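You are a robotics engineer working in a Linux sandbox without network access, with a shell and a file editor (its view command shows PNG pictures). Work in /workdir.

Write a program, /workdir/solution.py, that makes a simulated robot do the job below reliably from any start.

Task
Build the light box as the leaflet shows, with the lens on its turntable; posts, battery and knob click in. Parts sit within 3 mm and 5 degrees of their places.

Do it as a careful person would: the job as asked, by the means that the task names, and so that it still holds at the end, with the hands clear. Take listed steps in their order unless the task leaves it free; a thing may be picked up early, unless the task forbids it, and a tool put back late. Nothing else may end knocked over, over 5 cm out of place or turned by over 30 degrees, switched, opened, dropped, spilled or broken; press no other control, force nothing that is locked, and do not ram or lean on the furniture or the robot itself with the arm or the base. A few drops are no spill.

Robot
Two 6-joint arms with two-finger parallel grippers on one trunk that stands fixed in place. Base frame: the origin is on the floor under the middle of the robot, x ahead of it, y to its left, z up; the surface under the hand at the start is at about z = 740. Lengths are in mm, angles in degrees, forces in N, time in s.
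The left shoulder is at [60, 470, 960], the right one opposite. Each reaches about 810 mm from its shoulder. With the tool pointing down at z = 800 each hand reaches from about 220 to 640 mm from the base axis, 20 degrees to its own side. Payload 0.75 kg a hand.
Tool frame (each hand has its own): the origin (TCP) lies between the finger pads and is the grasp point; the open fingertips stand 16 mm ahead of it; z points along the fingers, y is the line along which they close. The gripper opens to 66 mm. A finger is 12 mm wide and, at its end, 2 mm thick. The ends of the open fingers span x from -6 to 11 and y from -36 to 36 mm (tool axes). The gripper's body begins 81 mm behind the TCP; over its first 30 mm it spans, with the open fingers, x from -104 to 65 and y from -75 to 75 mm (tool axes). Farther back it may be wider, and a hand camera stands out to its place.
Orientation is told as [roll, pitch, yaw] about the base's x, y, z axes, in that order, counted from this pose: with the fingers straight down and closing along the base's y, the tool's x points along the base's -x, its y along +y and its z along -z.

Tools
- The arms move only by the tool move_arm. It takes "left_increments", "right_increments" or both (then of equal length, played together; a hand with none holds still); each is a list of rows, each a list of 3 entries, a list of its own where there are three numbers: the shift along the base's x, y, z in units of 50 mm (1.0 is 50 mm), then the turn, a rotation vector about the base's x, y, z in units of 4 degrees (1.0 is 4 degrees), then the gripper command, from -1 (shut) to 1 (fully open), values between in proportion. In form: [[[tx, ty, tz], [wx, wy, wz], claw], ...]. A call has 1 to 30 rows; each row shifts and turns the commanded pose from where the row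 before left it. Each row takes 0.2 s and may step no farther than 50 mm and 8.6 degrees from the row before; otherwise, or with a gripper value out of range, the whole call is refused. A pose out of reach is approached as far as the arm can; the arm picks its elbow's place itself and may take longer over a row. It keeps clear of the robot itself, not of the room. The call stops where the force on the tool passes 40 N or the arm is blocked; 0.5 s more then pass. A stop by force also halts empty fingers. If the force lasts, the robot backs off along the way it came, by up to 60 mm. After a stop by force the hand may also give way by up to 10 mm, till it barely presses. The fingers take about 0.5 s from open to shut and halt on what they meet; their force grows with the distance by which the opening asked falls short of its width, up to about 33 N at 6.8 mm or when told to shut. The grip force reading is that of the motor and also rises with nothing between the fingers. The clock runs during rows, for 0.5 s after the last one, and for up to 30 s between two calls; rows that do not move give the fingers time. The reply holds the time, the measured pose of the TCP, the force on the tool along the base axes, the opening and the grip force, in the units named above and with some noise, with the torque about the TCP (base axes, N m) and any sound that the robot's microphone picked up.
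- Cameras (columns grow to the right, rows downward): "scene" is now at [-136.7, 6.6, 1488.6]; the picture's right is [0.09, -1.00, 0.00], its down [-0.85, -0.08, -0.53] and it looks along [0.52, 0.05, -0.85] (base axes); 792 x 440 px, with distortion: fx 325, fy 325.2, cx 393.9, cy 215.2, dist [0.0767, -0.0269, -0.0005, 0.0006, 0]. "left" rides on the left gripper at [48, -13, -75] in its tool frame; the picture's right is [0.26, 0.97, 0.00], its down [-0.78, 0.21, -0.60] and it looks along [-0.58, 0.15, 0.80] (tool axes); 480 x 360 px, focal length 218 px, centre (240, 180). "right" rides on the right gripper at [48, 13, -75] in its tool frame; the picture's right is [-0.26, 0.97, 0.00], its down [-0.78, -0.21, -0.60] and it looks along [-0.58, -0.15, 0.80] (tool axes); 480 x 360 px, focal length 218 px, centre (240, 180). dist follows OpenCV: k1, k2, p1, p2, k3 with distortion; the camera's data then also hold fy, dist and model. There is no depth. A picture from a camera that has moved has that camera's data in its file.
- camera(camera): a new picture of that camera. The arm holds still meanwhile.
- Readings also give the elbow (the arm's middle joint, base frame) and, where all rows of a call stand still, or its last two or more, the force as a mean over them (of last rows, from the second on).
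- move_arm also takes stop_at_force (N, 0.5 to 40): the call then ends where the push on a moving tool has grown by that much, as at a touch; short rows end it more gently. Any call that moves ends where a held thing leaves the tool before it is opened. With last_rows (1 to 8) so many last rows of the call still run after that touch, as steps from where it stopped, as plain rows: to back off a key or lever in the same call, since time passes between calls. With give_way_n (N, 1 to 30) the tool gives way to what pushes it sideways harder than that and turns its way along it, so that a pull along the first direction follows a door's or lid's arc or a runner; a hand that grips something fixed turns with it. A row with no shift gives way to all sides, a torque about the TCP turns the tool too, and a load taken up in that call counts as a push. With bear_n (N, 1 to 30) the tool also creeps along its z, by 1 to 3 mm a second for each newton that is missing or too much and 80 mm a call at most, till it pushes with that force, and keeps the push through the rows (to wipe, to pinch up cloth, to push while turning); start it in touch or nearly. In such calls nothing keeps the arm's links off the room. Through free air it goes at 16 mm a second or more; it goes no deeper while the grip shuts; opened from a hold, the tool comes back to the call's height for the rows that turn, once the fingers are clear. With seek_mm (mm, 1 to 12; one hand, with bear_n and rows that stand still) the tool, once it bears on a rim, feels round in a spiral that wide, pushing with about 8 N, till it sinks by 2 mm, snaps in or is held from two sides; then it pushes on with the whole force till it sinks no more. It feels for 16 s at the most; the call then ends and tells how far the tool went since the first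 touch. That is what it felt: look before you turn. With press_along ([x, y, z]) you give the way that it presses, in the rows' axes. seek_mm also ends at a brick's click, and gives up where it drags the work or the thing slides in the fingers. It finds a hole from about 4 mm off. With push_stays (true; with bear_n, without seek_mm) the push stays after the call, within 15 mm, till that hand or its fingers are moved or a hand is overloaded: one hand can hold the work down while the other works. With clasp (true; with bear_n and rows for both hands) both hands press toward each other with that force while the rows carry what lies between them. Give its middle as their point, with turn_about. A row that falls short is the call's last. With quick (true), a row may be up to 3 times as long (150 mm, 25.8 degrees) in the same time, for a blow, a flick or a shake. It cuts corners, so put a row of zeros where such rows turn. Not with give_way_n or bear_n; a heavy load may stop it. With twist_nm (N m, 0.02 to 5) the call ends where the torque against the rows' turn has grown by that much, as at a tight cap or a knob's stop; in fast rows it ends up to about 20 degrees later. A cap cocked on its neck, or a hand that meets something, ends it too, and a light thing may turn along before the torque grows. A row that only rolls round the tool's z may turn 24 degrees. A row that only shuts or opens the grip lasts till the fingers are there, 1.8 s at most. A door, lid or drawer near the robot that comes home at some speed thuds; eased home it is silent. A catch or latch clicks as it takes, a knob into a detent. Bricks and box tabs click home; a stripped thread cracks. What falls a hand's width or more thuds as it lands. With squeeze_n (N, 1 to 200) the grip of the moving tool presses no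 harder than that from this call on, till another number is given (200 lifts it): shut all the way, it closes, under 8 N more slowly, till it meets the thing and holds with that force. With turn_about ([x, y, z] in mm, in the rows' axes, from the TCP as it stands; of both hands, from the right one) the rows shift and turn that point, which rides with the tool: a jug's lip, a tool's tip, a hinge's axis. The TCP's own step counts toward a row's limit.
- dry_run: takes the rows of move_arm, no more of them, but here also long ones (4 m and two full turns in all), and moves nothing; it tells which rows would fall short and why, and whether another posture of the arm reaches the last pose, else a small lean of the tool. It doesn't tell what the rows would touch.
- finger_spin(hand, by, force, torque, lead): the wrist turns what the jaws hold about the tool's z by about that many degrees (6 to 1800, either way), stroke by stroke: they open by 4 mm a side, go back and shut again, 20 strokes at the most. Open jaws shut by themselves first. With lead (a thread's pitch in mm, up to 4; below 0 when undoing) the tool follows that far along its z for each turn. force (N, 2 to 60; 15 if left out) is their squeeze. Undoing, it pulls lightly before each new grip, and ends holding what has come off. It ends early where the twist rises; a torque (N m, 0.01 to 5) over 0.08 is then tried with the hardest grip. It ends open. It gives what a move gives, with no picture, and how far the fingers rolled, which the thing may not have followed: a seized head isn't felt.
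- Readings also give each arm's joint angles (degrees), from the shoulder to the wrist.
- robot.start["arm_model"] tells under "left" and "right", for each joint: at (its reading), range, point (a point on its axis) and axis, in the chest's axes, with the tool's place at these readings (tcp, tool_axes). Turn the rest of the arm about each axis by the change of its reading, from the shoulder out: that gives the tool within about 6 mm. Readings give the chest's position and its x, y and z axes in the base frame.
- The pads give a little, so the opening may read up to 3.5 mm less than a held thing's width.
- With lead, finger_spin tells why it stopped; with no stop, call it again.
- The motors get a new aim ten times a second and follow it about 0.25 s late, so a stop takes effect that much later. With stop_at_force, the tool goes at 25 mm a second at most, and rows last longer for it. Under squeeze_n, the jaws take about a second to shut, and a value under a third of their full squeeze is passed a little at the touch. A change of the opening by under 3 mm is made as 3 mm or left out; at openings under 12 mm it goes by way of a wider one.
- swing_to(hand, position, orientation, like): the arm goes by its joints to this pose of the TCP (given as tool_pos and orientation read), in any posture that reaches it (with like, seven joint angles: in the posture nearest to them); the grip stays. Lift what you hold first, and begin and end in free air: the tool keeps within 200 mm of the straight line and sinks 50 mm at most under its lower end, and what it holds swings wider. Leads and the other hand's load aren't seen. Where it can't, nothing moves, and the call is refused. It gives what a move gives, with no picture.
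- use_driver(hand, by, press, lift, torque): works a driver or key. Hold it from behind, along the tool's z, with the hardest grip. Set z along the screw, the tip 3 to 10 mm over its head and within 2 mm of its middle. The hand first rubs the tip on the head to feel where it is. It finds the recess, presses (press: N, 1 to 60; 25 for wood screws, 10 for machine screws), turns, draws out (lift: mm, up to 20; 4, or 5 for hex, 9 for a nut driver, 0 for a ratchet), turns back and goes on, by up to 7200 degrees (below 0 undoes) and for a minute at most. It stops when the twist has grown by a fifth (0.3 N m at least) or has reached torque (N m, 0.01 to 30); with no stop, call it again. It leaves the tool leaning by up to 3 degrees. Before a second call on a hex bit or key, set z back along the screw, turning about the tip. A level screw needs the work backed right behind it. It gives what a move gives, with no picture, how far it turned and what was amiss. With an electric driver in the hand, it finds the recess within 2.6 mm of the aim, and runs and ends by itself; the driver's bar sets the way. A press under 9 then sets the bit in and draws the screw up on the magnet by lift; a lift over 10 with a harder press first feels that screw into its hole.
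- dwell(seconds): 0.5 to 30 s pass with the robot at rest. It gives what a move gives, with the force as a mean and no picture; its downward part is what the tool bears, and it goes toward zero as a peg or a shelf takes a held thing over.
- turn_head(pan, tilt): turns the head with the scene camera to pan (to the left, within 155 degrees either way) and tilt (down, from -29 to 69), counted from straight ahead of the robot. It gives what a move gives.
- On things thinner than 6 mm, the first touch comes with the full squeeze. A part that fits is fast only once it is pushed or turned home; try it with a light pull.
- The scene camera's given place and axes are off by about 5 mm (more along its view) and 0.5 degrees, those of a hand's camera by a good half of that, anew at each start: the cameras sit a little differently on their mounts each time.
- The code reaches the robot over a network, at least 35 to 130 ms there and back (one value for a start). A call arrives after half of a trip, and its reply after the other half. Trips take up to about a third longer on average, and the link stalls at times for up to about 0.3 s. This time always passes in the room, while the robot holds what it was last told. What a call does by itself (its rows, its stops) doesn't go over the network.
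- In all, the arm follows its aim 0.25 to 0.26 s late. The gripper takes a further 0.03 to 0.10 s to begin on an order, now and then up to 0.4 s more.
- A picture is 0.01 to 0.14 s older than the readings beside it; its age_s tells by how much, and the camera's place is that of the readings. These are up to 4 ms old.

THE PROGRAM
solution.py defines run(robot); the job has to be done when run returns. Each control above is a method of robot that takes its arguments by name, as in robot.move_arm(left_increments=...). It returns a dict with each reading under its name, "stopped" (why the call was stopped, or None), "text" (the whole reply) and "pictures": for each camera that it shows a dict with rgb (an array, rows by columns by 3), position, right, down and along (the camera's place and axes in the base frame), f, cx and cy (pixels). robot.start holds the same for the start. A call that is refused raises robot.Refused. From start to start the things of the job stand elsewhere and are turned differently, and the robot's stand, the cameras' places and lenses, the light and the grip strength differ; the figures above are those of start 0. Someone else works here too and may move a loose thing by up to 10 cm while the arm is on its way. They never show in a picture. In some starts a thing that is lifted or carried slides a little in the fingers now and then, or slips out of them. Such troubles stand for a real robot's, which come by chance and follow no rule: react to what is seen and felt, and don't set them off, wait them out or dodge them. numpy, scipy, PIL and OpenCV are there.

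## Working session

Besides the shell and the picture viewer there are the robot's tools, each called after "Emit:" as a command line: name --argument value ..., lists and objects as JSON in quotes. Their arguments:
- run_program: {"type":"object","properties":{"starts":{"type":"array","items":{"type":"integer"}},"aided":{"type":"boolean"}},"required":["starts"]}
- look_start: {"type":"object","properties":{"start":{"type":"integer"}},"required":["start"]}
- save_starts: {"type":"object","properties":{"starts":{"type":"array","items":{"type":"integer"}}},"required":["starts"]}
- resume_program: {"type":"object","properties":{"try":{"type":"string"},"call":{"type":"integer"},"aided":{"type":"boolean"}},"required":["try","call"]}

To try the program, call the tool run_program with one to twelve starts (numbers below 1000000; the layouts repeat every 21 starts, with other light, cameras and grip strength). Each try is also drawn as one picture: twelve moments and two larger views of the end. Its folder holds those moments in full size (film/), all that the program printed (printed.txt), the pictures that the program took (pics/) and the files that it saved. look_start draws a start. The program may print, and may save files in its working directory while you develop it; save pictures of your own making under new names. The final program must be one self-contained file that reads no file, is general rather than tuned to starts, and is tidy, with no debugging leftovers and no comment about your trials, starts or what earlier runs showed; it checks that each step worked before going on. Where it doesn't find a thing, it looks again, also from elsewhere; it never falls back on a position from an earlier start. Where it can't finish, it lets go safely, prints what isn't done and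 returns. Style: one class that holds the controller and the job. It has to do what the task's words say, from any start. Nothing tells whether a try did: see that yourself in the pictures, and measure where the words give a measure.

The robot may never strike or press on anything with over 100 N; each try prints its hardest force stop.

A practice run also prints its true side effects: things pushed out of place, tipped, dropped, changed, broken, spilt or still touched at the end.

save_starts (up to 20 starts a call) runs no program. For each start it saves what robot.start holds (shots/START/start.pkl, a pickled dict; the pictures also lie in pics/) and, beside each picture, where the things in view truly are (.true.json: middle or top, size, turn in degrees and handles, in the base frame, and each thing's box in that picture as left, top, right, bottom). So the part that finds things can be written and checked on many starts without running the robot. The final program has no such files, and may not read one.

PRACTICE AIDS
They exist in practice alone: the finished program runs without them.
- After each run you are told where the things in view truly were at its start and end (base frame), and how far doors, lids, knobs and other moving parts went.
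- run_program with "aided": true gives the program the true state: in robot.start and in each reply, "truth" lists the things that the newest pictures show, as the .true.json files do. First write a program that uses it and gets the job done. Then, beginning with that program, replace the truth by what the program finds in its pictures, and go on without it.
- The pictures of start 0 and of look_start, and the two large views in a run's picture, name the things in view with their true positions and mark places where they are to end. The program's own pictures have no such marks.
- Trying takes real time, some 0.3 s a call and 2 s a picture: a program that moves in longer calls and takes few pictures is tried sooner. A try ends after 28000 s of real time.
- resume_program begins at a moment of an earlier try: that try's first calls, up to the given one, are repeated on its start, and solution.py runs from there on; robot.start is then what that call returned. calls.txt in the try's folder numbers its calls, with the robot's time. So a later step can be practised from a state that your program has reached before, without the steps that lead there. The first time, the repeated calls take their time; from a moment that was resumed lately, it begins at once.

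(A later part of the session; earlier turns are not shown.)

```bash
cd /workdir && cat src/1_geometry.py src/2_kit.py
```

```text
"""Builds the light box in the leaflet's order.

Every thing is a model with edges and solids. A Kalman filter fits the edges to the pictures and so
finds the parts, their seat in the fingers and the arms' own errors. Grips, viewpoints and paths are
searched against the solids. Lengths are in mm, angles in degrees, forces in N.
"""
from types import SimpleNamespace as Record

import cv2
import numpy as np
from scipy.optimize import linprog
from scipy.spatial.transform import Rotation

# ---------------------------------------------------------------- frames

X, Y, Z = np.eye(3)
RAD = np.pi / 180


def frame(position=(0, 0, 0), axes=np.eye(3)):
    position, axes = np.asarray(position, float), np.asarray(axes, float)
    T = np.zeros(np.broadcast_shapes(position.shape[:-1], axes.shape[:-2]) + (4, 4))
    T[..., :3, :3], T[..., :3, 3], T[..., 3, 3] = axes, position, 1
    return T


def shift(x=0, y=0, z=0):
    return frame(np.stack(np.broadcast_arrays(x, y, z), -1))


def spin(axis, angle):
    K = np.cross(np.eye(3), axis)
    angle = np.asarray(angle, float)[..., None, None] * RAD
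    return frame(axes=np.eye(3) + np.sin(angle) * K + (1 - np.cos(angle)) * (K @ K))


def twist(step):
    """The frame that a shift and a rotation vector (six numbers) lead to."""
    step = np.asarray(step, float)
    return frame(step[..., :3], Rotation.from_rotvec(step[..., 3:] * RAD).as_matrix())


def untwist(T):
    return np.concatenate([T[..., :3, 3], Rotation.from_matrix(T[..., :3, :3]).as_rotvec() / RAD], -1)


def inv(T):
    back = np.swapaxes(T[..., :3, :3], -1, -2)
    return frame(-(back @ T[..., :3, 3:])[..., 0], back)


def put(T, points):
    return np.asarray(points, float) @ np.swapaxes(T[..., :3, :3], -1, -2) + T[..., None, :3, 3]


def adjoint(T):
    """Carries a small step of the frame T into the frame in which T is given."""
    R = T[:3, :3]
    return np.block([[R, np.cross(np.eye(3), T[:3, 3]) @ R * RAD], [np.zeros((3, 3)), R]])


def norm(v):
    return np.linalg.norm(v, axis=-1)


def unit(v):
    v = np.asarray(v, float)
    return v / np.maximum(norm(v), 1e-9)[..., None]


def dot(a, b):
    return np.sum(a * b, -1)


def grid(*ranges):
    return np.stack(np.meshgrid(*ranges, indexing="ij"), -1).reshape(-1, len(ranges)).astype(float)


def each(A, B):
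    """All products of a frame of A and a frame of B."""
    return (A.reshape(-1, 1, 4, 4) @ B.reshape(1, -1, 4, 4)).reshape(-1, 4, 4)


def pointing(azimuth, tilt, roll=0):
    """Tool axes with the fingers tilted from straight down toward an azimuth."""
    return spin(Z, azimuth) @ spin(Y, 180 - np.asarray(tilt, float)) @ spin(Z, roll)


# ---------------------------------------------------------------- the robot

UPPER_ARM, FOREARM, HAND = np.hypot(60, 300), 300.0, 200.0
ELBOW_KINK = np.arctan2(60, 300) / RAD
LOWEST_JOINTS = np.array([-60, -90, 20, -168, 13, -168])
HIGHEST_JOINTS = np.array([150, 66, 160, 168, 116, 168])
JOINT_AXES = (Z, Y, Y, Z, Y, Z)
LEVERS = np.array([9, 9, 7, 3.5, 4, 2.5])  # mm that a degree of each joint moves the hand
SLACK = np.array([0.17, 0.7, 0.42, 0.12, 0.2, 0.15])  # half the band in which friction holds a joint
STIFFNESS = np.array([8, 4.5, 6.5, 2, 2.2, 1])  # N m per degree
WIDEST = 66.0
PAD = np.array([3.5, 0, 9])  # middle between the pads, in the tool frame
STAND_OFF = 45.0


def links(side, q):
    """The frames of the six joints; the last one is the tool's."""
    waist = shift(60, -470 * side, 960) @ spin(Z, side * q[..., 0])
    shoulder = waist @ spin(Y, q[..., 1])
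    elbow = shoulder @ shift(60, 0, 300) @ spin(Y, q[..., 2])
    roll = elbow @ shift(z=FOREARM) @ spin(Z, side * q[..., 3])
    wrist = roll @ spin(Y, q[..., 4])
    return waist, shoulder, elbow, roll, wrist, wrist @ spin(Z, side * q[..., 5]) @ shift(z=HAND)


def joints_for(side, T):
    """Joint angles for tool frames; out of reach they are those of the stretched arm."""
    wrist = T[..., :3, 3] - HAND * T[..., :3, 2] - [60, -470 * side, 960]
    reach = np.clip(norm(wrist), 20, UPPER_ARM + FOREARM - 1e-3)
    azimuth = np.arctan2(wrist[..., 1], wrist[..., 0]) / RAD
    pitch = np.arctan2(norm(wrist[..., :2]), wrist[..., 2]) / RAD
    lift = np.arccos((UPPER_ARM**2 + reach**2 - FOREARM**2) / (2 * UPPER_ARM * reach)) / RAD
    bend = np.arccos((reach**2 - UPPER_ARM**2 - FOREARM**2) / (2 * UPPER_ARM * FOREARM)) / RAD
    M = spin(Y, lift - pitch - bend) @ spin(Z, -azimuth) @ T
    return np.stack([side * azimuth, pitch - lift - ELBOW_KINK, bend + ELBOW_KINK,
                     side * np.arctan2(M[..., 1, 2], M[..., 0, 2]) / RAD,
                     np.arccos(np.clip(M[..., 2, 2], -1, 1)) / RAD,
                     side * np.arctan2(M[..., 2, 1], -M[..., 2, 0]) / RAD], -1)


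def joint_steps(side, q, into):
    """The step of the frame `into` that a degree of each joint makes, as columns."""
    back = inv(into)
    return np.stack([adjoint(back @ link)[:, 3:] @ axis * (side if axis is Z else 1)
                     for link, axis in zip(links(side, q), JOINT_AXES)], 1)


def camera_mount(side):
    axes = [[-0.2561 * side, -0.7759, -0.5767], [0.9666, -0.2055 * side, -0.1528 * side], [0, -0.5965, 0.8026]]
    return frame([48.3, 12.8 * side, -74.5], Rotation.from_matrix(axes).as_matrix())


def hand_balls(side):
    """Balls that fill the shut hand: x, y, z, radius, and the way that each goes as it opens."""
    balls = []
    for z in (15, 10.5, 4, -4, -14, -27, -43, -60):
        back = (16.5 - z) / 66
        radius = 1 + 12 * back
        balls += [(x, way * (6 * back + radius), z, radius, way)
                  for x in (-1 - 24 * back + radius, 9 + 13 * back - radius) for way in (-1, 1)]
    balls += [(17, 20 * way, -66, 17, way) for way in (-1, 1)]
    balls += [(x, y, -96, 23, 0) for x in (-19, 6) for y in (-58, -20, 20, 58)]
    balls += [(52, 13 * side, -84, 20, 0), (32, 0, -100, 17, 0), (-55, 0, -115, 27, 0), (-85, 0, -108, 30, 0),
              (-100, 0, -128, 31, 0), (0, 0, -130, 34, 0), (0, 0, -165, 38, 0), (0, 0, -200, 42, 0)]
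    return np.array(balls, float)


# Corners of a finger, y counted outward from its pad: the tip, the two long edges, the root.
FINGER = np.array([(8.7, 0.36, 17.1), (-1, 0, 15.9), (-25.9, 6.8, -52.1), (20, 28.4, -42.7)])
FINGER_ROOT = np.array([(33, 8, -54), (33, 40, -54), (-35, 9, -78), (-20, 50, -78), (20, 5, -66)])


def finger_edges(gap):
    rows = []
    for way in (-1, 1):
        corners = (FINGER + [0, gap / 2, 0]) * [1, way, 1]
        inside = corners.mean(0) + [0, 10 * way, -10]
        for a, b, count, first, last in ((0, 1, 4, 0.2, 0.8), (1, 2, 14, 0.05, 0.9), (0, 3, 10, 0.04, 0.6)):
            along = unit(corners[b] - corners[a])
            for point in np.linspace(corners[a], corners[b], 101)[np.linspace(100 * first, 100 * last, count, dtype=int)]:
                rows.append(np.r_[point, along, along, unit(point - inside), DARKER])
    return np.array(rows)


# ---------------------------------------------------------------- shapes
# An edge row is a point, its tangent, the normals of the two faces that meet there, and a mark:
# the first face is brighter or darker than what lies beyond, either may be, or the surface is curved
# and shows an edge only in outline. A solid is a middle, half sizes, and whether it is round.

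BRIGHTER, DARKER, PLAIN, CURVED = 1, -1, 0, 2


def line(a, b, face, beyond, mark=PLAIN, step=5.0):
    a, b = np.array(a, float), np.array(b, float)
    count = max(3, round(norm(b - a) / step))
    points = a + (b - a) * (np.arange(count)[:, None] + 1) / (count + 1)
    return np.hstack([points, np.tile(np.r_[unit(b - a), face, beyond, mark], (count, 1))])


def rim(x0, x1, y0, y1, z, face=Z, mark=PLAIN, hole=False, step=5.0):
    corners = [(x0, y0, z), (x1, y0, z), (x1, y1, z), (x0, y1, z), (x0, y0, z)]
    return np.vstack([line(a, b, face, -out if hole else out, mark, step)
                      for a, b, out in zip(corners, corners[1:], (-Y, X, Y, -X))])


def box_edges(x, y, z0, z1, step=5.0):
    uprights = [line((a * x, b * y, z0), (a * x, b * y, z1), a * X, b * Y, step=step) for a in (-1, 1) for b in (-1, 1)]
    return np.vstack([rim(-x, x, -y, y, z1, step=step), rim(-x, x, -y, y, z0, -Z, step=step)] + uprights)


def circle(radius, z, face=Z, mark=PLAIN, hole=False, x=0, y=0):
    count = int(np.clip(2.5 * radius, 10, 48))
    turns = spin(Z, np.arange(count) * 360 / count)
    out, along = turns[:, :3, 0], turns[:, :3, 1]
    return np.hstack([out * radius + [x, y, z], along, np.tile(face, (count, 1)), -out if hole else out,
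                      np.full((count, 1), mark)])


def barrel(radius, z0, z1, x=0, y=0):
    rows = []
    for turn in spin(Z, np.arange(0, 360, 15)):
        out, along = turn[:3, 0], turn[:3, 1] * np.tan(7.5 * RAD)
        foot = out * radius + [x, y, 0]
        rows.append(line(foot + z0 * Z, foot + z1 * Z, unit(out + along), unit(out - along), CURVED, 3))
    return np.vstack(rows)


def moved(T, edges):
    turned = [edges[:, k:k + 3] @ T[:3, :3].T for k in (3, 6, 9)]
    return np.hstack([put(T, edges[:, :3])] + turned + [edges[:, 12:]])


def block(x0, x1, y0, y1, z0, z1):
    return (x0 + x1) / 2, (y0 + y1) / 2, (z0 + z1) / 2, (x1 - x0) / 2, (y1 - y0) / 2, (z1 - z0) / 2, 0


def drum(radius, z0, z1, x=0, y=0):
    return x, y, (z0 + z1) / 2, radius, radius, (z1 - z0) / 2, 1


def filling(solids):
    """Balls (x, y, z, radius) that roughly fill solids."""
    balls = []
    for solid in solids:
        half, least = solid[3:6], solid[3:6].min()
        ranges = [np.linspace(least - h, h - least, 1 + int(np.ceil((h - least) / 10))) for h in half]
        centres = grid(*ranges)
        if solid[6]:
            centres[:, :2] *= np.minimum(1, (half[0] - least) / np.maximum(norm(centres[:, :2]), 1e-6))[:, None]
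        balls.append(np.c_[centres + solid[:3], np.full(len(centres), 1.15 * least)])
    return np.vstack(balls)


def arrange(placed):
    """Packs (frame, solids) pairs for the distance and ray tests."""
    back = inv(np.concatenate([T @ frame(solids[:, :3]) for T, solids in placed])).astype(np.float32)
    sizes = np.vstack([solids for _, solids in placed]).astype(np.float32)
    return Record(axes=back[:, :3, :3].transpose(1, 2, 0), origin=back[:, :3, 3].T, half=sizes[:, 3:6].T,
                  round=sizes[:, 6] > 0)


def distance(points, room):
    """From each point to the nearest solid; negative inside."""
    flat = points.reshape(-1, 3).astype(np.float32)
    nearest = np.empty(len(flat))
    for at in range(0, len(flat), 2000):
        x, y, z = (np.abs(flat[at:at + 2000] @ axes + origin) for axes, origin in zip(room.axes, room.origin))
        x[:, room.round] = np.hypot(x[:, room.round], y[:, room.round])
        y[:, room.round] = 0
        x, y, z = x - room.half[0], y - room.half[1], z - room.half[2]
        inside = np.minimum(np.maximum(np.maximum(x, y), z).min(1), 0)
        outside = np.maximum(x, 0)**2 + np.maximum(y, 0)**2 + np.maximum(z, 0)**2
        nearest[at:at + 2000] = np.sqrt(outside.min(1)) + inside
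    return nearest.reshape(points.shape[:-1])


def hidden(eyes, points, room, balls):
    """Whether solids or balls stand between eyes and points."""
    eyes, points = np.broadcast_arrays(eyes, points)
    shape = points.shape[:-1]
    start, ray = points.reshape(-1, 3), (eyes - points).reshape(-1, 3)
    length, ray = norm(ray)[:, None], unit(ray)
    o = [start @ axes + origin for axes, origin in zip(room.axes, room.origin)]
    d = [ray @ axes + 1e-9 for axes in room.axes]
    half = room.half - 0.4
    enter = [(-np.sign(d[k]) * half[k] - o[k]) / d[k] for k in range(3)]
    leave = [(np.sign(d[k]) * half[k] - o[k]) / d[k] for k in range(3)]
    a, b = d[0]**2 + d[1]**2, o[0] * d[0] + o[1] * d[1]
    chord = np.sqrt(np.maximum(b * b - a * (o[0]**2 + o[1]**2 - half[0]**2), 0))
    first = np.maximum(np.where(room.round, (-b - chord) / a, np.maximum(enter[0], enter[1])), enter[2])
    last = np.minimum(np.where(room.round, (-b + chord) / a, np.minimum(leave[0], leave[1])), leave[2])
    behind = ((first < last) & (first > 0) & (first < length)).any(1)
    along = ray @ balls[:, :3].T - dot(ray, start)[:, None]
    apart = dot(balls[:, :3], balls[:, :3]) - 2 * start @ balls[:, :3].T + dot(start, start)[:, None] - along**2
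    behind |= ((along > 0) & (along < length) & (apart < balls[:, 3]**2)).any(1)
    return behind.reshape(shape)


# ---------------------------------------------------------------- the kit
# The deck's frame lies on its top at the centre pin, x toward the leaflet. A part's frame lies at its
# foot, z up as it is built in.

TABLE_TOP, BOARD_TOP = -28.0, -20.0
SPAN, POST_HEIGHT, RAIL_HEIGHT, TURNTABLE_HEIGHT = 95.0, 140.0, 12.0, 24.0
SHAFT, POCKET = (-11.0, -134.0, 0.0), (37.0, -134.0, -11.0)
CORNERS = [(SPAN, -SPAN), (SPAN, SPAN), (-SPAN, -SPAN), (-SPAN, SPAN)]
DECK_SOLIDS = np.array([
    block(-160, 200, -400, 400, -60, BOARD_TOP), block(-110, 110, -110, 110, -40, 0),
    block(-29, 74, -155, -100, -40, 0), block(-121, -89, 144, 366, -40, -2), block(-3, 13, 181, 339, -40, 5),
    block(107, 123, 181, 339, -40, 5), drum(3.5, -5, 13), drum(3, -5, 10, *SHAFT[:2])])
DECK_EDGES = np.vstack(
    [rim(-110, 110, -110, 110, 0, mark=BRIGHTER, step=6)]
    + [rim(x - 6.3, x + 6.3, y - 6.3, y + 6.3, 0, mark=BRIGHTER, hole=True) for x, y in CORNERS]
    + [line((-29, -155, 0), (74, -155, 0), Z, -Y), line((-29, -155, 0), (-29, -112, 0), Z, -X),
       line((74, -155, 0), (74, -112, 0), Z, X)])
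LEAFLET = shift(222, 0, TABLE_TOP) @ spin(Y, 27), np.array([block(0, 60, -300, 320, 0, 330)])
SURROUNDINGS = np.array([block(-500, 1500, -1200, 1200, 500, 740)]
                        + [drum(r, 700, top, 60, y) for r, top in ((130, 830), (60, 980)) for y in (-470, 470)])


def pinches(points, closing, width, cost):
    """Grips at points of a part, closing along one of its axes and coming from all round that axis."""
    across = frame(axes=np.c_[np.cross(closing, -Z if closing is not Z else X), closing, -Z if closing is not Z else X])
    turns = np.concatenate([across, across @ spin(Z, 180)]).reshape(2, 4, 4)
    frames = each(frame(points), each(turns, spin(Y, np.arange(0, 360, 7.5)))) @ frame(-PAD)
    return frames, np.full(len(frames), float(width)), cost(put(frames, [PAD])[:, 0], frames[:, :3, 2])


def kind(name, solids, edges, grips, turns, tint=(0, 0, 0), **traits):
    """A sort of part. `turns` is how many ways round its z it fits."""
    solids = np.array(solids, float)
    frames, widths, costs = (np.concatenate(column) for column in zip(*grips))
    balls = hand_balls(1)
    balls[:, 3] += np.where(balls[:, 4] == 0, 5, -0.5)
    points = put(frames, balls[:, :3] + (widths[:, None] / 2 * balls[:, 4])[..., None] * Y)
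    keep = (distance(points, arrange([(frame(), solids)])) > balls[:, 3]).all(1)
    if turns > 1:
        keep &= frames[:, :3, 1].sum(1) > 0
    defaults = dict(colour=None, clicks=False, set_down=False, rise=25.0, rests=[frame()])
    return Record(name=name, solids=solids, edges=np.vstack(edges), balls=filling(solids), tint=unit(tint),
                  grips=frames[keep], widths=widths[keep], costs=costs[keep], middle=solids[0, :3],
                  turns=spin(Z, np.arange(turns) * 360 / turns), **{**defaults, **traits})


def slant(direction):
    return np.arccos(np.clip(-direction[:, 2], -1, 1)) / RAD


def post_edges():
    side = [line((10, 10, 0), (10, 10, POST_HEIGHT), X, Y), line((6, 6, -15), (6, 6, 0), X, Y, step=3),
            line((6, -5, -16), (6, 5, -16), -Z, X, step=3)]
    for way in (-1, 1):
        side += [line((10, 2.6 * way, 0), (10, 2.6 * way, POST_HEIGHT), X, -way * Y, BRIGHTER, 10),
                 line((10, 2.6 * way, 0), (10, 10 * way, 0), -Z, X),
                 line((10, 2.6 * way, POST_HEIGHT), (10, 10 * way, POST_HEIGHT), Z, X)]
    return [moved(turn, np.vstack(side)) for turn in spin(Z, [0, 90, 180, 270])]


def beam(name, half_length, half_width, height, pins, **traits):
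    holes = [circle(4.25, height, mark=BRIGHTER, hole=True, x=x) for x in (-SPAN, SPAN)]
    return kind(name, [block(-half_length, half_length, -half_width, half_width, 0, height)]
                + [drum(3, height - 1, height + 11, x) for x in pins],
                [box_edges(half_length, half_width, 0, height)] + holes,
                [pinches(grid(np.arange(-84, 85, 12), [0], [10]), Y, 2 * half_width,
                         lambda at, way: (at[:, 0] / 35)**2 + (slant(way) / 60)**2)], 2, entry=11.0, **traits)


def panel(name, **traits):
    points = np.vstack([grid(np.arange(-72, 73, 12), [0], [125]), grid([-77, 77], [0], [35, 65, 95])])
    return kind(name, [block(-89, 89, -1.5, 1.5, 0, 137)], [box_edges(89, 1.5, 0, 137, 6)],
                [pinches(points, Y, 3, lambda at, way: (at[:, 0] / 40)**2 + (slant(way) / 70)**2)], 2,
                entry=POST_HEIGHT, rise=150.0, **traits)


TURNTABLE = kind("turntable", [drum(29, 12, 24), drum(20, 0, 13)],
                 [circle(29, 24), circle(29, 12, -Z), barrel(29, 12, 24), circle(20, 0, -Z), barrel(20, 0, 12)],
                 [pinches([(0, 0, 19)], Y, 58, lambda at, way: (slant(way) / 40)**2)], 24,
                 colour="dark", entry=13.0, set_down=True)
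LENS = kind("lens", [drum(24.4, 0, 46)], [circle(24, 46), barrel(24.4, 16, 43)],
            [pinches([(0, 0, 28), (0, 0, 36)], Y, 49, lambda at, way: (slant(way) / 40)**2)], 24,
            colour="red ring", entry=0.0, set_down=True)
KNOB = kind("knob", [drum(11, 0, 18)], [circle(11, 18), circle(11, 0, -Z), barrel(11, 0, 18)],
            [pinches([(0, 0, 12)], Y, 22, lambda at, way: (slant(way) / 40)**2)], 24, (1, -0.3, -0.7),
            colour="orange", entry=10.0, clicks=True, set_down=True)
BATTERY = kind("battery", [block(-28, 28, -13, 13, 0, 64)], [box_edges(28, 13, 0, 64, 4)],
               [pinches(grid([0], [0, -4], [18, 32, 46]), X, 56, lambda at, way: (at[:, 2] / 16 - 2)**2 - at[:, 1] / 4),
                pinches(grid([0], [0], [32, 50]), Y, 26, lambda at, way: (slant(way) / 60)**2)], 1, (-1, 0.6, -0.4),
               colour="green", entry=11.0, clicks=True, set_down=True, rise=35.0, rests=[spin(X, -90)])
POST = kind("post", [block(-10, 10, -10, 10, 0, POST_HEIGHT), block(-6, 6, -6, 6, -16, 1),
                     drum(3.1, POST_HEIGHT - 1, POST_HEIGHT + 11)], post_edges(),
            [pinches(grid([0], [0], [45, 65, 85, 105, 125]), Y, 20,
                     lambda at, way: ((at[:, 2] - 100) / 50)**2 + ((slant(way) - 50) / 35)**2)], 4,
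            entry=16.0, clicks=True, rise=40.0)
BACKDROP = panel("backdrop", tint=(-1, -0.2, 0.6), colour="blue")
DIFFUSER = panel("diffuser")
RAIL = beam("rail", 106, 9, RAIL_HEIGHT, (-50, 50), tint=(-1, -1, -1), colour="dark")
BAR = beam("light bar", 107, 11, 13, (), tint=(0.6, 0.2, -1), colour="gold")

# The leaflet's steps: a sort of part and its place on the deck.
STEPS = ([(TURNTABLE, frame()), (LENS, shift(z=TURNTABLE_HEIGHT)), (KNOB, frame(SHAFT)), (BATTERY, frame(POCKET))]
         + [(POST, shift(x, y)) for x, y in CORNERS]
         + [(BACKDROP, shift(SPAN) @ spin(Z, 90)), (DIFFUSER, shift(y=-SPAN)), (DIFFUSER, shift(y=SPAN))]
         + [(RAIL, shift(0, y, POST_HEIGHT)) for y in (SPAN, -SPAN)]
         + [(BAR, shift(x, 0, POST_HEIGHT + RAIL_HEIGHT) @ spin(Z, 90)) for x in (50, -50)])
# Where the racks on the work board hold their parts.
RACKED = ([(POST, shift(-105, y, -2)) for y in (165, 225, 285, 345)] + [(BACKDROP, shift(60, 200, -17))]
          + [(DIFFUSER, shift(60, y, -17)) for y in (260, 320)])


def ground(points):
    """Height of table, board, deck or rack under points in the deck's frame."""
    solids = DECK_SOLIDS[DECK_SOLIDS[:, 6] == 0]
    over = (np.abs(points[..., None, :2] - solids[:, :2]) <= solids[:, 3:5]).all(-1)
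    return np.where(over, solids[:, 2] + solids[:, 5], TABLE_TOP).max(-1)


def skin(solids, step=3.0):
    """Points spread through solids, out to their surfaces."""
    points = []
    for solid in solids:
        inner = grid(*[np.linspace(-h, h, 2 + int(2 * h / step)) for h in solid[3:6]])
        if solid[6]:
            inner[:, :2] *= np.minimum(1, solid[3] / np.maximum(norm(inner[:, :2]), 1e-6))[:, None]
        points.append(inner + solid[:3])
    return np.vstack(points)


def settled(sort, T):
    """The pose in which a part comes to rest from T, and whether it lies near a step in the ground."""
    points = put(T, skin(sort.solids))
    points = points[points[:, 2] < points[:, 2].min() + 1]
    middle = put(T, [sort.middle])[0]
    lever = points[:, :2] - middle[:2]
    rise, along_x, along_y = linprog([1, 0, 0], -np.c_[np.ones(len(points)), lever], points[:, 2] - ground(points),
                                     bounds=[(None, None), (-0.4, 0.4), (-0.4, 0.4)]).x
    about = frame(np.r_[middle[:2], points[:, 2].min()])
    uneven = np.ptp(ground(points[:, None] + grid([-4, 4], [-4, 4], [0]))) > 0
    return about @ twist([0, 0, rise, along_y / RAD, -along_x / RAD, 0]) @ inv(about) @ T, uneven
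```

```bash
cd /workdir && cat src/3_pictures.py src/4_belief.py
```

```text
# ---------------------------------------------------------------- pictures

HUES = {"orange": (0.72, 0.45), "gold": (0.33, 0.9), "green": (-0.5, 0.3), "blue": (-0.35, -0.35), "red": (0.8, 0.1)}


def project(view, points):
    """Pixels of points in the camera's frame."""
    depth = np.maximum(points[..., 2], 1.0)
    x, y = points[..., 0] / depth, points[..., 1] / depth
    if view.dist is not None:
        k1, k2, p1, p2, k3 = view.dist
        r = np.minimum(x * x + y * y, 2.5)
        gain = 1 + r * (k1 + r * (k2 + r * k3))
        x, y = x * gain + 2 * p1 * x * y + p2 * (r + 2 * x * x), y * gain + p1 * (r + 2 * y * y) + 2 * p2 * x * y
    return np.stack([x, y], -1) * view.focal + view.centre


def sample(image, pixels):
    """The image at pixels of any shape; zero outside it."""
    flat = pixels.reshape(-1, 2).astype(np.float32)
    padded = np.vstack([flat, np.zeros((-len(flat) % 1024 + 1024, 2), np.float32)]).reshape(-1, 1024, 2)
    values = cv2.remap(image, padded, None, cv2.INTER_LINEAR)
    return values.reshape((-1,) + image.shape[2:])[:len(flat)].reshape(pixels.shape[:-1] + image.shape[2:])


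def blank_out(mask, pixels):
    hull = cv2.convexHull(np.clip(pixels, -4000, 4000).round().astype(np.int32))
    cv2.fillConvexPoly(mask, hull, 0)


def facing(eye, edges):
    """Which edge rows show toward an eye, and which of them are outline."""
    toward = unit(eye - edges[:, :3])
    a, b = dot(toward, edges[:, 6:9]), dot(toward, edges[:, 9:12])
    outline = (a > 0) != (b > 0)
    return np.where(edges[:, 12] == CURVED, outline, np.maximum(a, b) > 0.05), outline


def marks(view, T, edges, tint):
    """Pixels of edge rows, the direction across them, and the step in colour expected that way."""
    outline = facing(inv(T)[:3, 3], edges)[1]
    signed = np.abs(edges[:, 12]) == 1
    inward = np.where(signed[:, None], -edges[:, 9:12], -edges[:, 6:9] - edges[:, 9:12])
    pixels, ahead, inner = (project(view, put(T, edges[:, :3] + 0.2 * d)) for d in (0, edges[:, 3:6], inward))
    across = unit(ahead - pixels)[:, ::-1] * [-1, 1]
    across *= np.where(dot(across, inner - pixels) < 0, -1, 1)[:, None]
    return pixels, across, np.where(signed[:, None], edges[:, 12:] * unit([1, 1, 1]), outline[:, None] * tint)


def contrast(difference, expected):
    return np.where(expected.any(-1), dot(difference, expected), norm(difference)) / np.sqrt(3)


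def pixel_steps(view, T, points, across):
    """How far each pixel goes across its edge for a step of the body."""
    pixels = project(view, put(T, points))
    slope = np.stack([dot(project(view, put(T, points + 0.1 * d)) - pixels, across) / 0.1 for d in (X, Y, Z)], 1)
    return np.hstack([slope, np.cross(points, slope) * RAD])


def nearest_steps(view, pixels, across, expected, reach):
    """Offset and strength of the likeliest step in colour within reach of each pixel."""
    offsets = np.arange(-reach - 1, reach + 1.01, 0.5)
    along = across[:, ::-1] * [1, -1]
    where = pixels[:, None] + offsets[:, None] * across[:, None]
    profile = sum(sample(view.image, where + k * along[:, None]) for k in (-1, 0, 1)) / 3
    strength = contrast(profile[:, 2:] - profile[:, :-2], expected[:, None])
    before, here, after = strength[:, :-2], strength[:, 1:-1], strength[:, 2:]
    peaks = (here >= before) & (here > after) & (here > 2)
    merit = np.where(peaks, np.sqrt(np.abs(here)) * np.exp(-0.5 * (offsets[2:-2] / (0.8 * reach))**2), 0)
    best = np.arange(len(pixels)), merit.argmax(1)
    a, b, c = before[best], here[best], after[best]
    found = merit[best] > 0
    return np.where(found, offsets[best[1] + 2] + 0.25 * (a - c) / np.minimum(a - 2 * b + c, -1e-6), 0), b * found


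def search_edges(view, T, edges, tint, cov, random):
    """The step of the body, among those that cov allows, that lays its edges best on the picture."""
    edges = edges[::1 + len(edges) // 90]
    pixels, across, expected = marks(view, T, edges, tint)
    root = np.linalg.cholesky(cov)
    spread = np.sqrt(np.mean(norm(pixel_steps(view, T, edges[:, :3], across) @ root)**2))
    best, scale = np.zeros((1, 6)), 1.3
    while spread * scale > 1.2:
        blur = np.clip(spread * scale / 5, 1, 4)
        image = cv2.GaussianBlur(view.image, (0, 0), blur)
        count = 2500 if spread * scale > 4 else 700
        tries = np.vstack([best, best[random.integers(len(best), size=count)] + scale * random.normal(size=(count, 6))])
        pixels = project(view, put(T @ twist(tries @ root.T), edges[:, :3]))
        step = contrast(sample(image, pixels + blur * across) - sample(image, pixels - blur * across), expected)
        merit = (step / (np.abs(step) + 15) * sample(view.free, pixels)).mean(1) - 0.003 * dot(tries, tries)
        best, scale = tries[np.argsort(-merit)[:12]], scale / 2.5
    return best[0] @ root.T


def fit_edges(view, T, edges, tint, cov, step):
    """Refines a step of the body. Gives it with its covariance and the share of edge rows that were met."""
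    prior = np.linalg.inv(cov)
    for reach in (4, 3, 2, 2):
        now = T @ twist(step)
        pixels, across, expected = marks(view, now, edges, tint)
        offset, strength = nearest_steps(view, pixels, across, expected, reach)
        strength *= sample(view.free, pixels) > 0.99
        J, change = pixel_steps(view, now, edges[:, :3], across), np.zeros(6)
        for width in np.array([0.6, 0.4, 0.25, 0.25]) * reach:
            weight = np.minimum(strength / 10, 1) / (1 + ((offset - J @ change) / width)**2)**2 / 0.7**2
            information = prior + J.T @ (J * weight[:, None])
            change = np.linalg.solve(information, J.T @ (weight * offset) - prior @ step)
        step = untwist(now @ twist(change))
    return step, np.linalg.inv(information), np.mean((strength > 3) & (np.abs(offset - J @ change) < 0.8))


def likeness(view, colour):
    """From 0 to 1, how much each pixel has the colour of a part."""
    brightness = view.image.mean(2)
    bright = view.image[(brightness > np.median(brightness)) & (view.image.max(2) < 250)]
    logs = np.log((view.image + 12) / (np.median(bright, 0) + 12))
    chroma = logs[..., :2] - logs[..., 1:]

    def hue(name):
        aim = np.array(HUES[name])
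        return np.clip(3 * chroma @ aim / dot(aim, aim) - 0.6, 0, 1) * np.clip((unit(chroma) @ unit(aim) - 0.85) / 0.1, 0, 1)

    dark = np.clip(-logs.max(2) / 0.7, 0, 1)
    if colour == "red ring":
        red = hue("red")
        return (np.maximum(dark, red) * cv2.dilate(red, np.ones((view.span, view.span)))).astype(np.float32)
    return (dark if colour == "dark" else hue(colour)).astype(np.float32)


# ---------------------------------------------------------------- the job

DRIFT = [0.7, 0.7, 0.7, 0.15, 0.15, 0.15]  # what an arm's error changes by from posture to posture
SLIDE = [2, 0.1, 2, 0.2, 2, 0.2]  # how a part may shift between the pads
FIXED = [0.01] * 6


def strain(q):
    """Cost of postures; infinite beyond the joints' limits."""
    over = np.stack([(42 - q[..., 2]) / 10, (30 - q[..., 4]) / 8, (q[..., 4] - 105) / 8,
                     (np.abs(q[..., 3]) - 120) / 25, (np.abs(q[..., 5]) - 135) / 20], -1)
    allowed = ((q > LOWEST_JOINTS) & (q < HIGHEST_JOINTS)).all(-1)
    return np.where(allowed, (np.maximum(over, 0)**2).sum(-1), np.inf)


def cheapest(costs, surcharge, chunk=48, patience=30):
    """Index and total of the least cost, working out the dear surcharge only where it can matter."""
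    order = np.argsort(costs)[:np.isfinite(costs).sum()]
    best, least = None, np.inf
    for at in range(0, min(len(order), chunk * patience), chunk):
        some = order[at:at + chunk]
        if costs[some[0]] + 0.3 >= least:
            break
        totals = costs[some] + surcharge(some)
        if totals.min() < least:
            best, least = some[totals.argmin()], totals.min()
    return best, least


def apart(a, a_radii, b, b_radii):
    """The least gap between two sets of balls."""
    squares = dot(a, a)[..., :, None] + dot(b, b)[..., None, :] - 2 * a @ np.swapaxes(b, -1, -2)
    return (np.sqrt(np.maximum(squares, 0)) - a_radii[:, None] - b_radii).min((-1, -2))


def opening(width):
    return np.minimum(width + 20, WIDEST)


class LightBoxBuilder:
    """Sees, plans and moves. A step that goes wrong raises RuntimeError and is tried again."""

    def __init__(self, robot):
        self.robot = robot
        self.random = np.random.default_rng(0)
        self.nodes, self.cov = [], np.zeros((0, 0))
        self.arms = [self.new_arm("left", -1), self.new_arm("right", 1)]
        self.head = self.new_node("scene", None, frame(), [5, 5, 8, 0.6, 0.6, 0.6])
        self.deck = self.new_node("deck", None, frame(), FIXED, edges=DECK_EDGES, solids=DECK_SOLIDS)
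        self.table = None
        self.parts = []
        self.take_readings(robot.start)
        for arm in self.arms:
            arm.order = arm.read.copy()

    # ------------------------------------------------------------ what is where

    def new_node(self, name, parent, T, spread, **more):
        """A frame that hangs on another one and takes six numbers of the filter's state."""
        at = len(self.cov)
        node = Record(name=name, parent=parent, T=T, at=slice(at, at + 6), arm=None, tint=np.zeros(3))
        vars(node).update(more)
        self.cov = np.pad(self.cov, (0, 6))
        self.nodes.append(node)
        self.doubt(node, spread)
        return node

    def new_arm(self, name, side):
        arm = Record(name=name, side=side, offset=np.zeros(6), claw=1.0, load=None, width=0.0, hand=hand_balls(side))
        arm.hand[:, 3] += np.where(arm.hand[:, 4] == 0, 4, 1.2 - arm.hand[:, 2] / 40)
        arm.joints = self.new_node("joints", None, frame(), [1, 1, 1, 2.5, 2.5, 4], arm=arm)
        arm.flange = self.new_node("flange", arm.joints, frame(), [1.5, 1.5, 1.5, 0.3, 0.3, 0.3])
        arm.tool = self.new_node("fingers", arm.flange, frame(), DRIFT, edges=finger_edges(WIDEST))
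        arm.camera = self.new_node(name, arm.tool, camera_mount(side), [2.5, 2.5, 2.5, 0.3, 0.3, 0.3])
        return arm

    def new_part(self, sort, T, spread):
        part = self.new_node(sort.name, self.deck, T, spread, kind=sort, edges=sort.edges, solids=sort.solids,
                             tint=sort.tint, place=None)
        self.parts.append(part)
        return part

    def other(self, arm):
        return self.arms[arm is self.arms[0]]

    def posture(self, arm):
        return arm.read + arm.offset

    def world(self, node):
        if node.arm:
            return links(node.arm.side, self.posture(node.arm))[-1]
        return node.T if node.parent is None else self.world(node.parent) @ node.T

    def doubt(self, node, spread, about=frame(), anew=False):
        """Widens, or sets anew, the uncertainty of a node, by spreads along the axes of `about`."""
        if anew:
            self.cov[node.at], self.cov[:, node.at] = 0, 0
        carry = adjoint(about)
        self.cov[node.at, node.at] += carry @ np.diag(np.square(spread)) @ carry.T

    def hang(self, part, parent, spread, about):
        """Makes a part ride with another frame; `about` is given in the base frame."""
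        T = self.world(part)
        part.parent, part.T = parent, inv(self.world(parent)) @ T
        self.doubt(part, spread, inv(T) @ about, anew=True)

    def influence(self, node, into):
        """How the filter's state moves a node, as a step of the frame `into`."""
        A = np.zeros((6, len(self.cov)))
        while node is not None:
            if node.arm:
                A[:, node.at] = joint_steps(node.arm.side, self.posture(node.arm), into)
            else:
                A[:, node.at] = adjoint(inv(into) @ self.world(node))
            node = node.parent
        return A

    def correct(self, change):
        for node in self.nodes:
            if node.arm:
                node.arm.offset = node.arm.offset + change[node.at]
            else:
                node.T = node.T @ twist(change[node.at])

    def take_readings(self, reply):
        for arm in self.arms:
            axes = Rotation.from_euler("xyz", reply[arm.name + "_orientation"], degrees=True).as_matrix()
            arm.read = joints_for(arm.side, frame(reply[arm.name + "_tool_pos"], axes) @ pointing(0, 0))
            arm.gap = reply[arm.name + "_finger_gap"]
            arm.force = np.array(reply[arm.name + "_contact_force"])

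    # ------------------------------------------------------------ seeing

    def take_picture(self, arm=None):
        """A view through a hand's camera, or through the head's."""
        camera = arm.camera if arm else self.head
        picture = self.robot.camera(camera=camera.name)["pictures"][camera.name]
        axes = np.array([picture["right"], picture["down"], picture["along"]]).T
        T = frame(picture["position"], Rotation.from_matrix(axes).as_matrix())
        view = Record(camera=camera, arm=arm, image=cv2.GaussianBlur(picture["rgb"].astype(np.float32), (0, 0), 0.6),
                      focal=np.array([picture["f"], picture.get("fy", picture["f"])]), dist=picture.get("dist"),
                      centre=np.array([picture["cx"], picture["cy"]]) - 0.5)
        view.free = np.pad(np.ones(np.subtract(view.image.shape[:2], 12), np.float32), 6)
        if arm:
            arm.read = joints_for(arm.side, T @ inv(camera_mount(arm.side)))
        elif self.table is None:
            self.head.T = T
        return view

    def look(self, arm=None, *bodies):
        """Takes a picture and fits the deck and some bodies to it. Gives the view with each body's share of edges met."""
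        view = self.take_picture(arm)
        if arm:
            self.mask_fingers(view)
        self.doubt(self.deck, [0.15, 0.15, 0.001, 0.001, 0.001, 0.03])
        view.met = [self.fit(view, body) for body in (self.deck,) + bodies][1:]
        return view

    def mask_fingers(self, view):
        fingers = np.ones_like(view.free)
        for way in (-1, 1):
            corners = (np.vstack([FINGER, FINGER_ROOT]) + [0, view.arm.gap / 2, 0]) * [1, way, 1]
            blank_out(fingers, project(view, put(inv(view.camera.T), corners)))
        view.free *= cv2.erode(fingers, np.ones((7, 7)))

    def blockers(self, but=None):
        """Balls of the arms that may stand in a line of sight."""
        sets = [self.balls(arm, self.posture(arm), arm.gap) for arm in self.arms if arm is not but]
        return np.vstack([np.c_[centres, radii] for centres, radii in sets])

    def edges_in_view(self, view, body, T):
        edges = body.edges[facing(inv(T)[:3, 3], body.edges)[0]]
        points = put(T, edges[:, :3])
        edges = edges[(points[:, 2] > 15) & (sample(view.free, project(view, points)) > 0.99)]
        if body in self.parts or body is self.deck:
            eye = self.world(view.camera)
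            edges = edges[~hidden(eye[:3, 3], put(eye @ T, edges[:, :3]), self.room(), self.blockers(view.arm))]
        return edges

    def fit(self, view, body, least=0.45):
        """Corrects the state by a body's edges in a view, if enough of them are met."""
        def seen():
            return inv(self.world(view.camera)) @ self.world(body)

        T, there = seen(), self.world(body)
        A = self.influence(body, there) - self.influence(view.camera, there)
        cov = A @ self.cov @ A.T + 1e-6 * np.eye(6)
        edges = self.edges_in_view(view, body, T)
        if len(edges) < 12:
            return 0.0
        step = search_edges(view, T, edges, body.tint, cov, self.random)
        edges = self.edges_in_view(view, body, T @ twist(step))
        if len(edges) < 12:
            return 0.0
        step, after, met = fit_edges(view, T, edges, body.tint, cov, step)
        self.fitted(view, body, T, step, edges, cov, after, met)
        if met < least or step @ np.linalg.solve(cov, step) > 45:
            return 0.0
        gain = np.linalg.solve(cov, A @ self.cov).T
        for _ in range(3):
            self.correct(gain @ untwist(inv(seen()) @ T @ twist(step)))
        self.cov -= gain @ (cov - after) @ gain.T
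        self.cov = (self.cov + self.cov.T) / 2
        return met

    def fitted(self, *details):
        pass

    def unexplained(self, view, but):
        """The pixels on which neither the robot nor a known raised thing lies."""
        mask, back = view.free.copy(), inv(self.world(view.camera))
        placed = [(self.world(part), part.solids) for part in self.parts if part is not but]
        for T, solids in placed + [(self.world(self.deck), DECK_SOLIDS[2:] * [1, 1, 0, 1, 1, 0, 1] + [0, 0, -8, 0, 0, 12, 0])]:
            for solid in solids:
                points = put(back @ T, skin([solid + [0, 0, 0, 2, 2, 1, 0]], max(solid[3:6]) / 2))
                if points[:, 2].min() > 10:
                    blank_out(mask, project(view, points))
        balls = self.blockers(view.arm)
        points = put(back, balls[:, :3])
        for pixel, depth, radius in zip(project(view, points), points[:, 2], balls[:, 3]):
            if depth > radius and norm(pixel) < 3000:
                cv2.circle(mask, pixel.round().astype(int), int(view.focal[0] * (radius + 8) / depth) + 1, 0, -1)
        return mask

    def detect(self, view, sort, spots, but=None):
        """The resting pose, at one of some spots of the deck's frame, that best covers a patch of a part's colour."""
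        to_camera = inv(self.world(view.camera)) @ self.world(self.deck)
        spots = np.c_[spots, ground(spots)]
        view.span = int(np.clip(50 * view.focal[0] / np.median(norm(put(to_camera, spots))), 5, 150))
        mask = self.unexplained(view, but)
        layers = np.dstack([likeness(view, sort.colour) * mask, mask])
        best, most = None, 0.0
        for rest in sort.rests:
            body = put(rest, skin(sort.solids[:1] - [0, 0, 0, 1.5, 1.5, 1.5, 0], 5))
            middle = body.mean(0)
            floor = put(rest, skin(sort.solids))[:, 2].min()
            rest, body = shift(-middle[0], -middle[1], -floor) @ rest, body - [middle[0], middle[1], floor]
            inside = body[self.random.permutation(len(body))[:48]]
            half, round_ = np.abs(body[:, :2]).max(0) + 9, sort.solids[0, 6] > 0 and abs(rest[2, 2]) > 0.9
            around = circle(half[0], 0) if round_ else rim(-half[0], half[0], -half[1], half[1], 0, step=half.sum() / 10)
            around = around[:, :3] + [0, 0, body[:, 2].mean()]
            lit = sample(layers, project(view, put(to_camera, spots + [0, 0, body[:, 2].mean()])))[:, 0]
            near = spots[np.argsort(-lit)[:min(2500, (lit > 0.15).sum())]]
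            for yaw in [0] if round_ else np.arange(0, 180, 300 / half.max()):
                poses = frame(near) @ spin(Z, yaw)
                within, without = (sample(layers, project(view, put(to_camera @ poses, points))).mean(1)
                                   for points in (inside, around))
                merit = within[:, 0] / np.maximum(within[:, 1], 0.7) - without[:, 0] / np.maximum(without[:, 1], 0.3)
                if len(near) and merit.max() > most:
                    best, most = poses[merit.argmax()] @ rest, merit.max()
        return best, most
```

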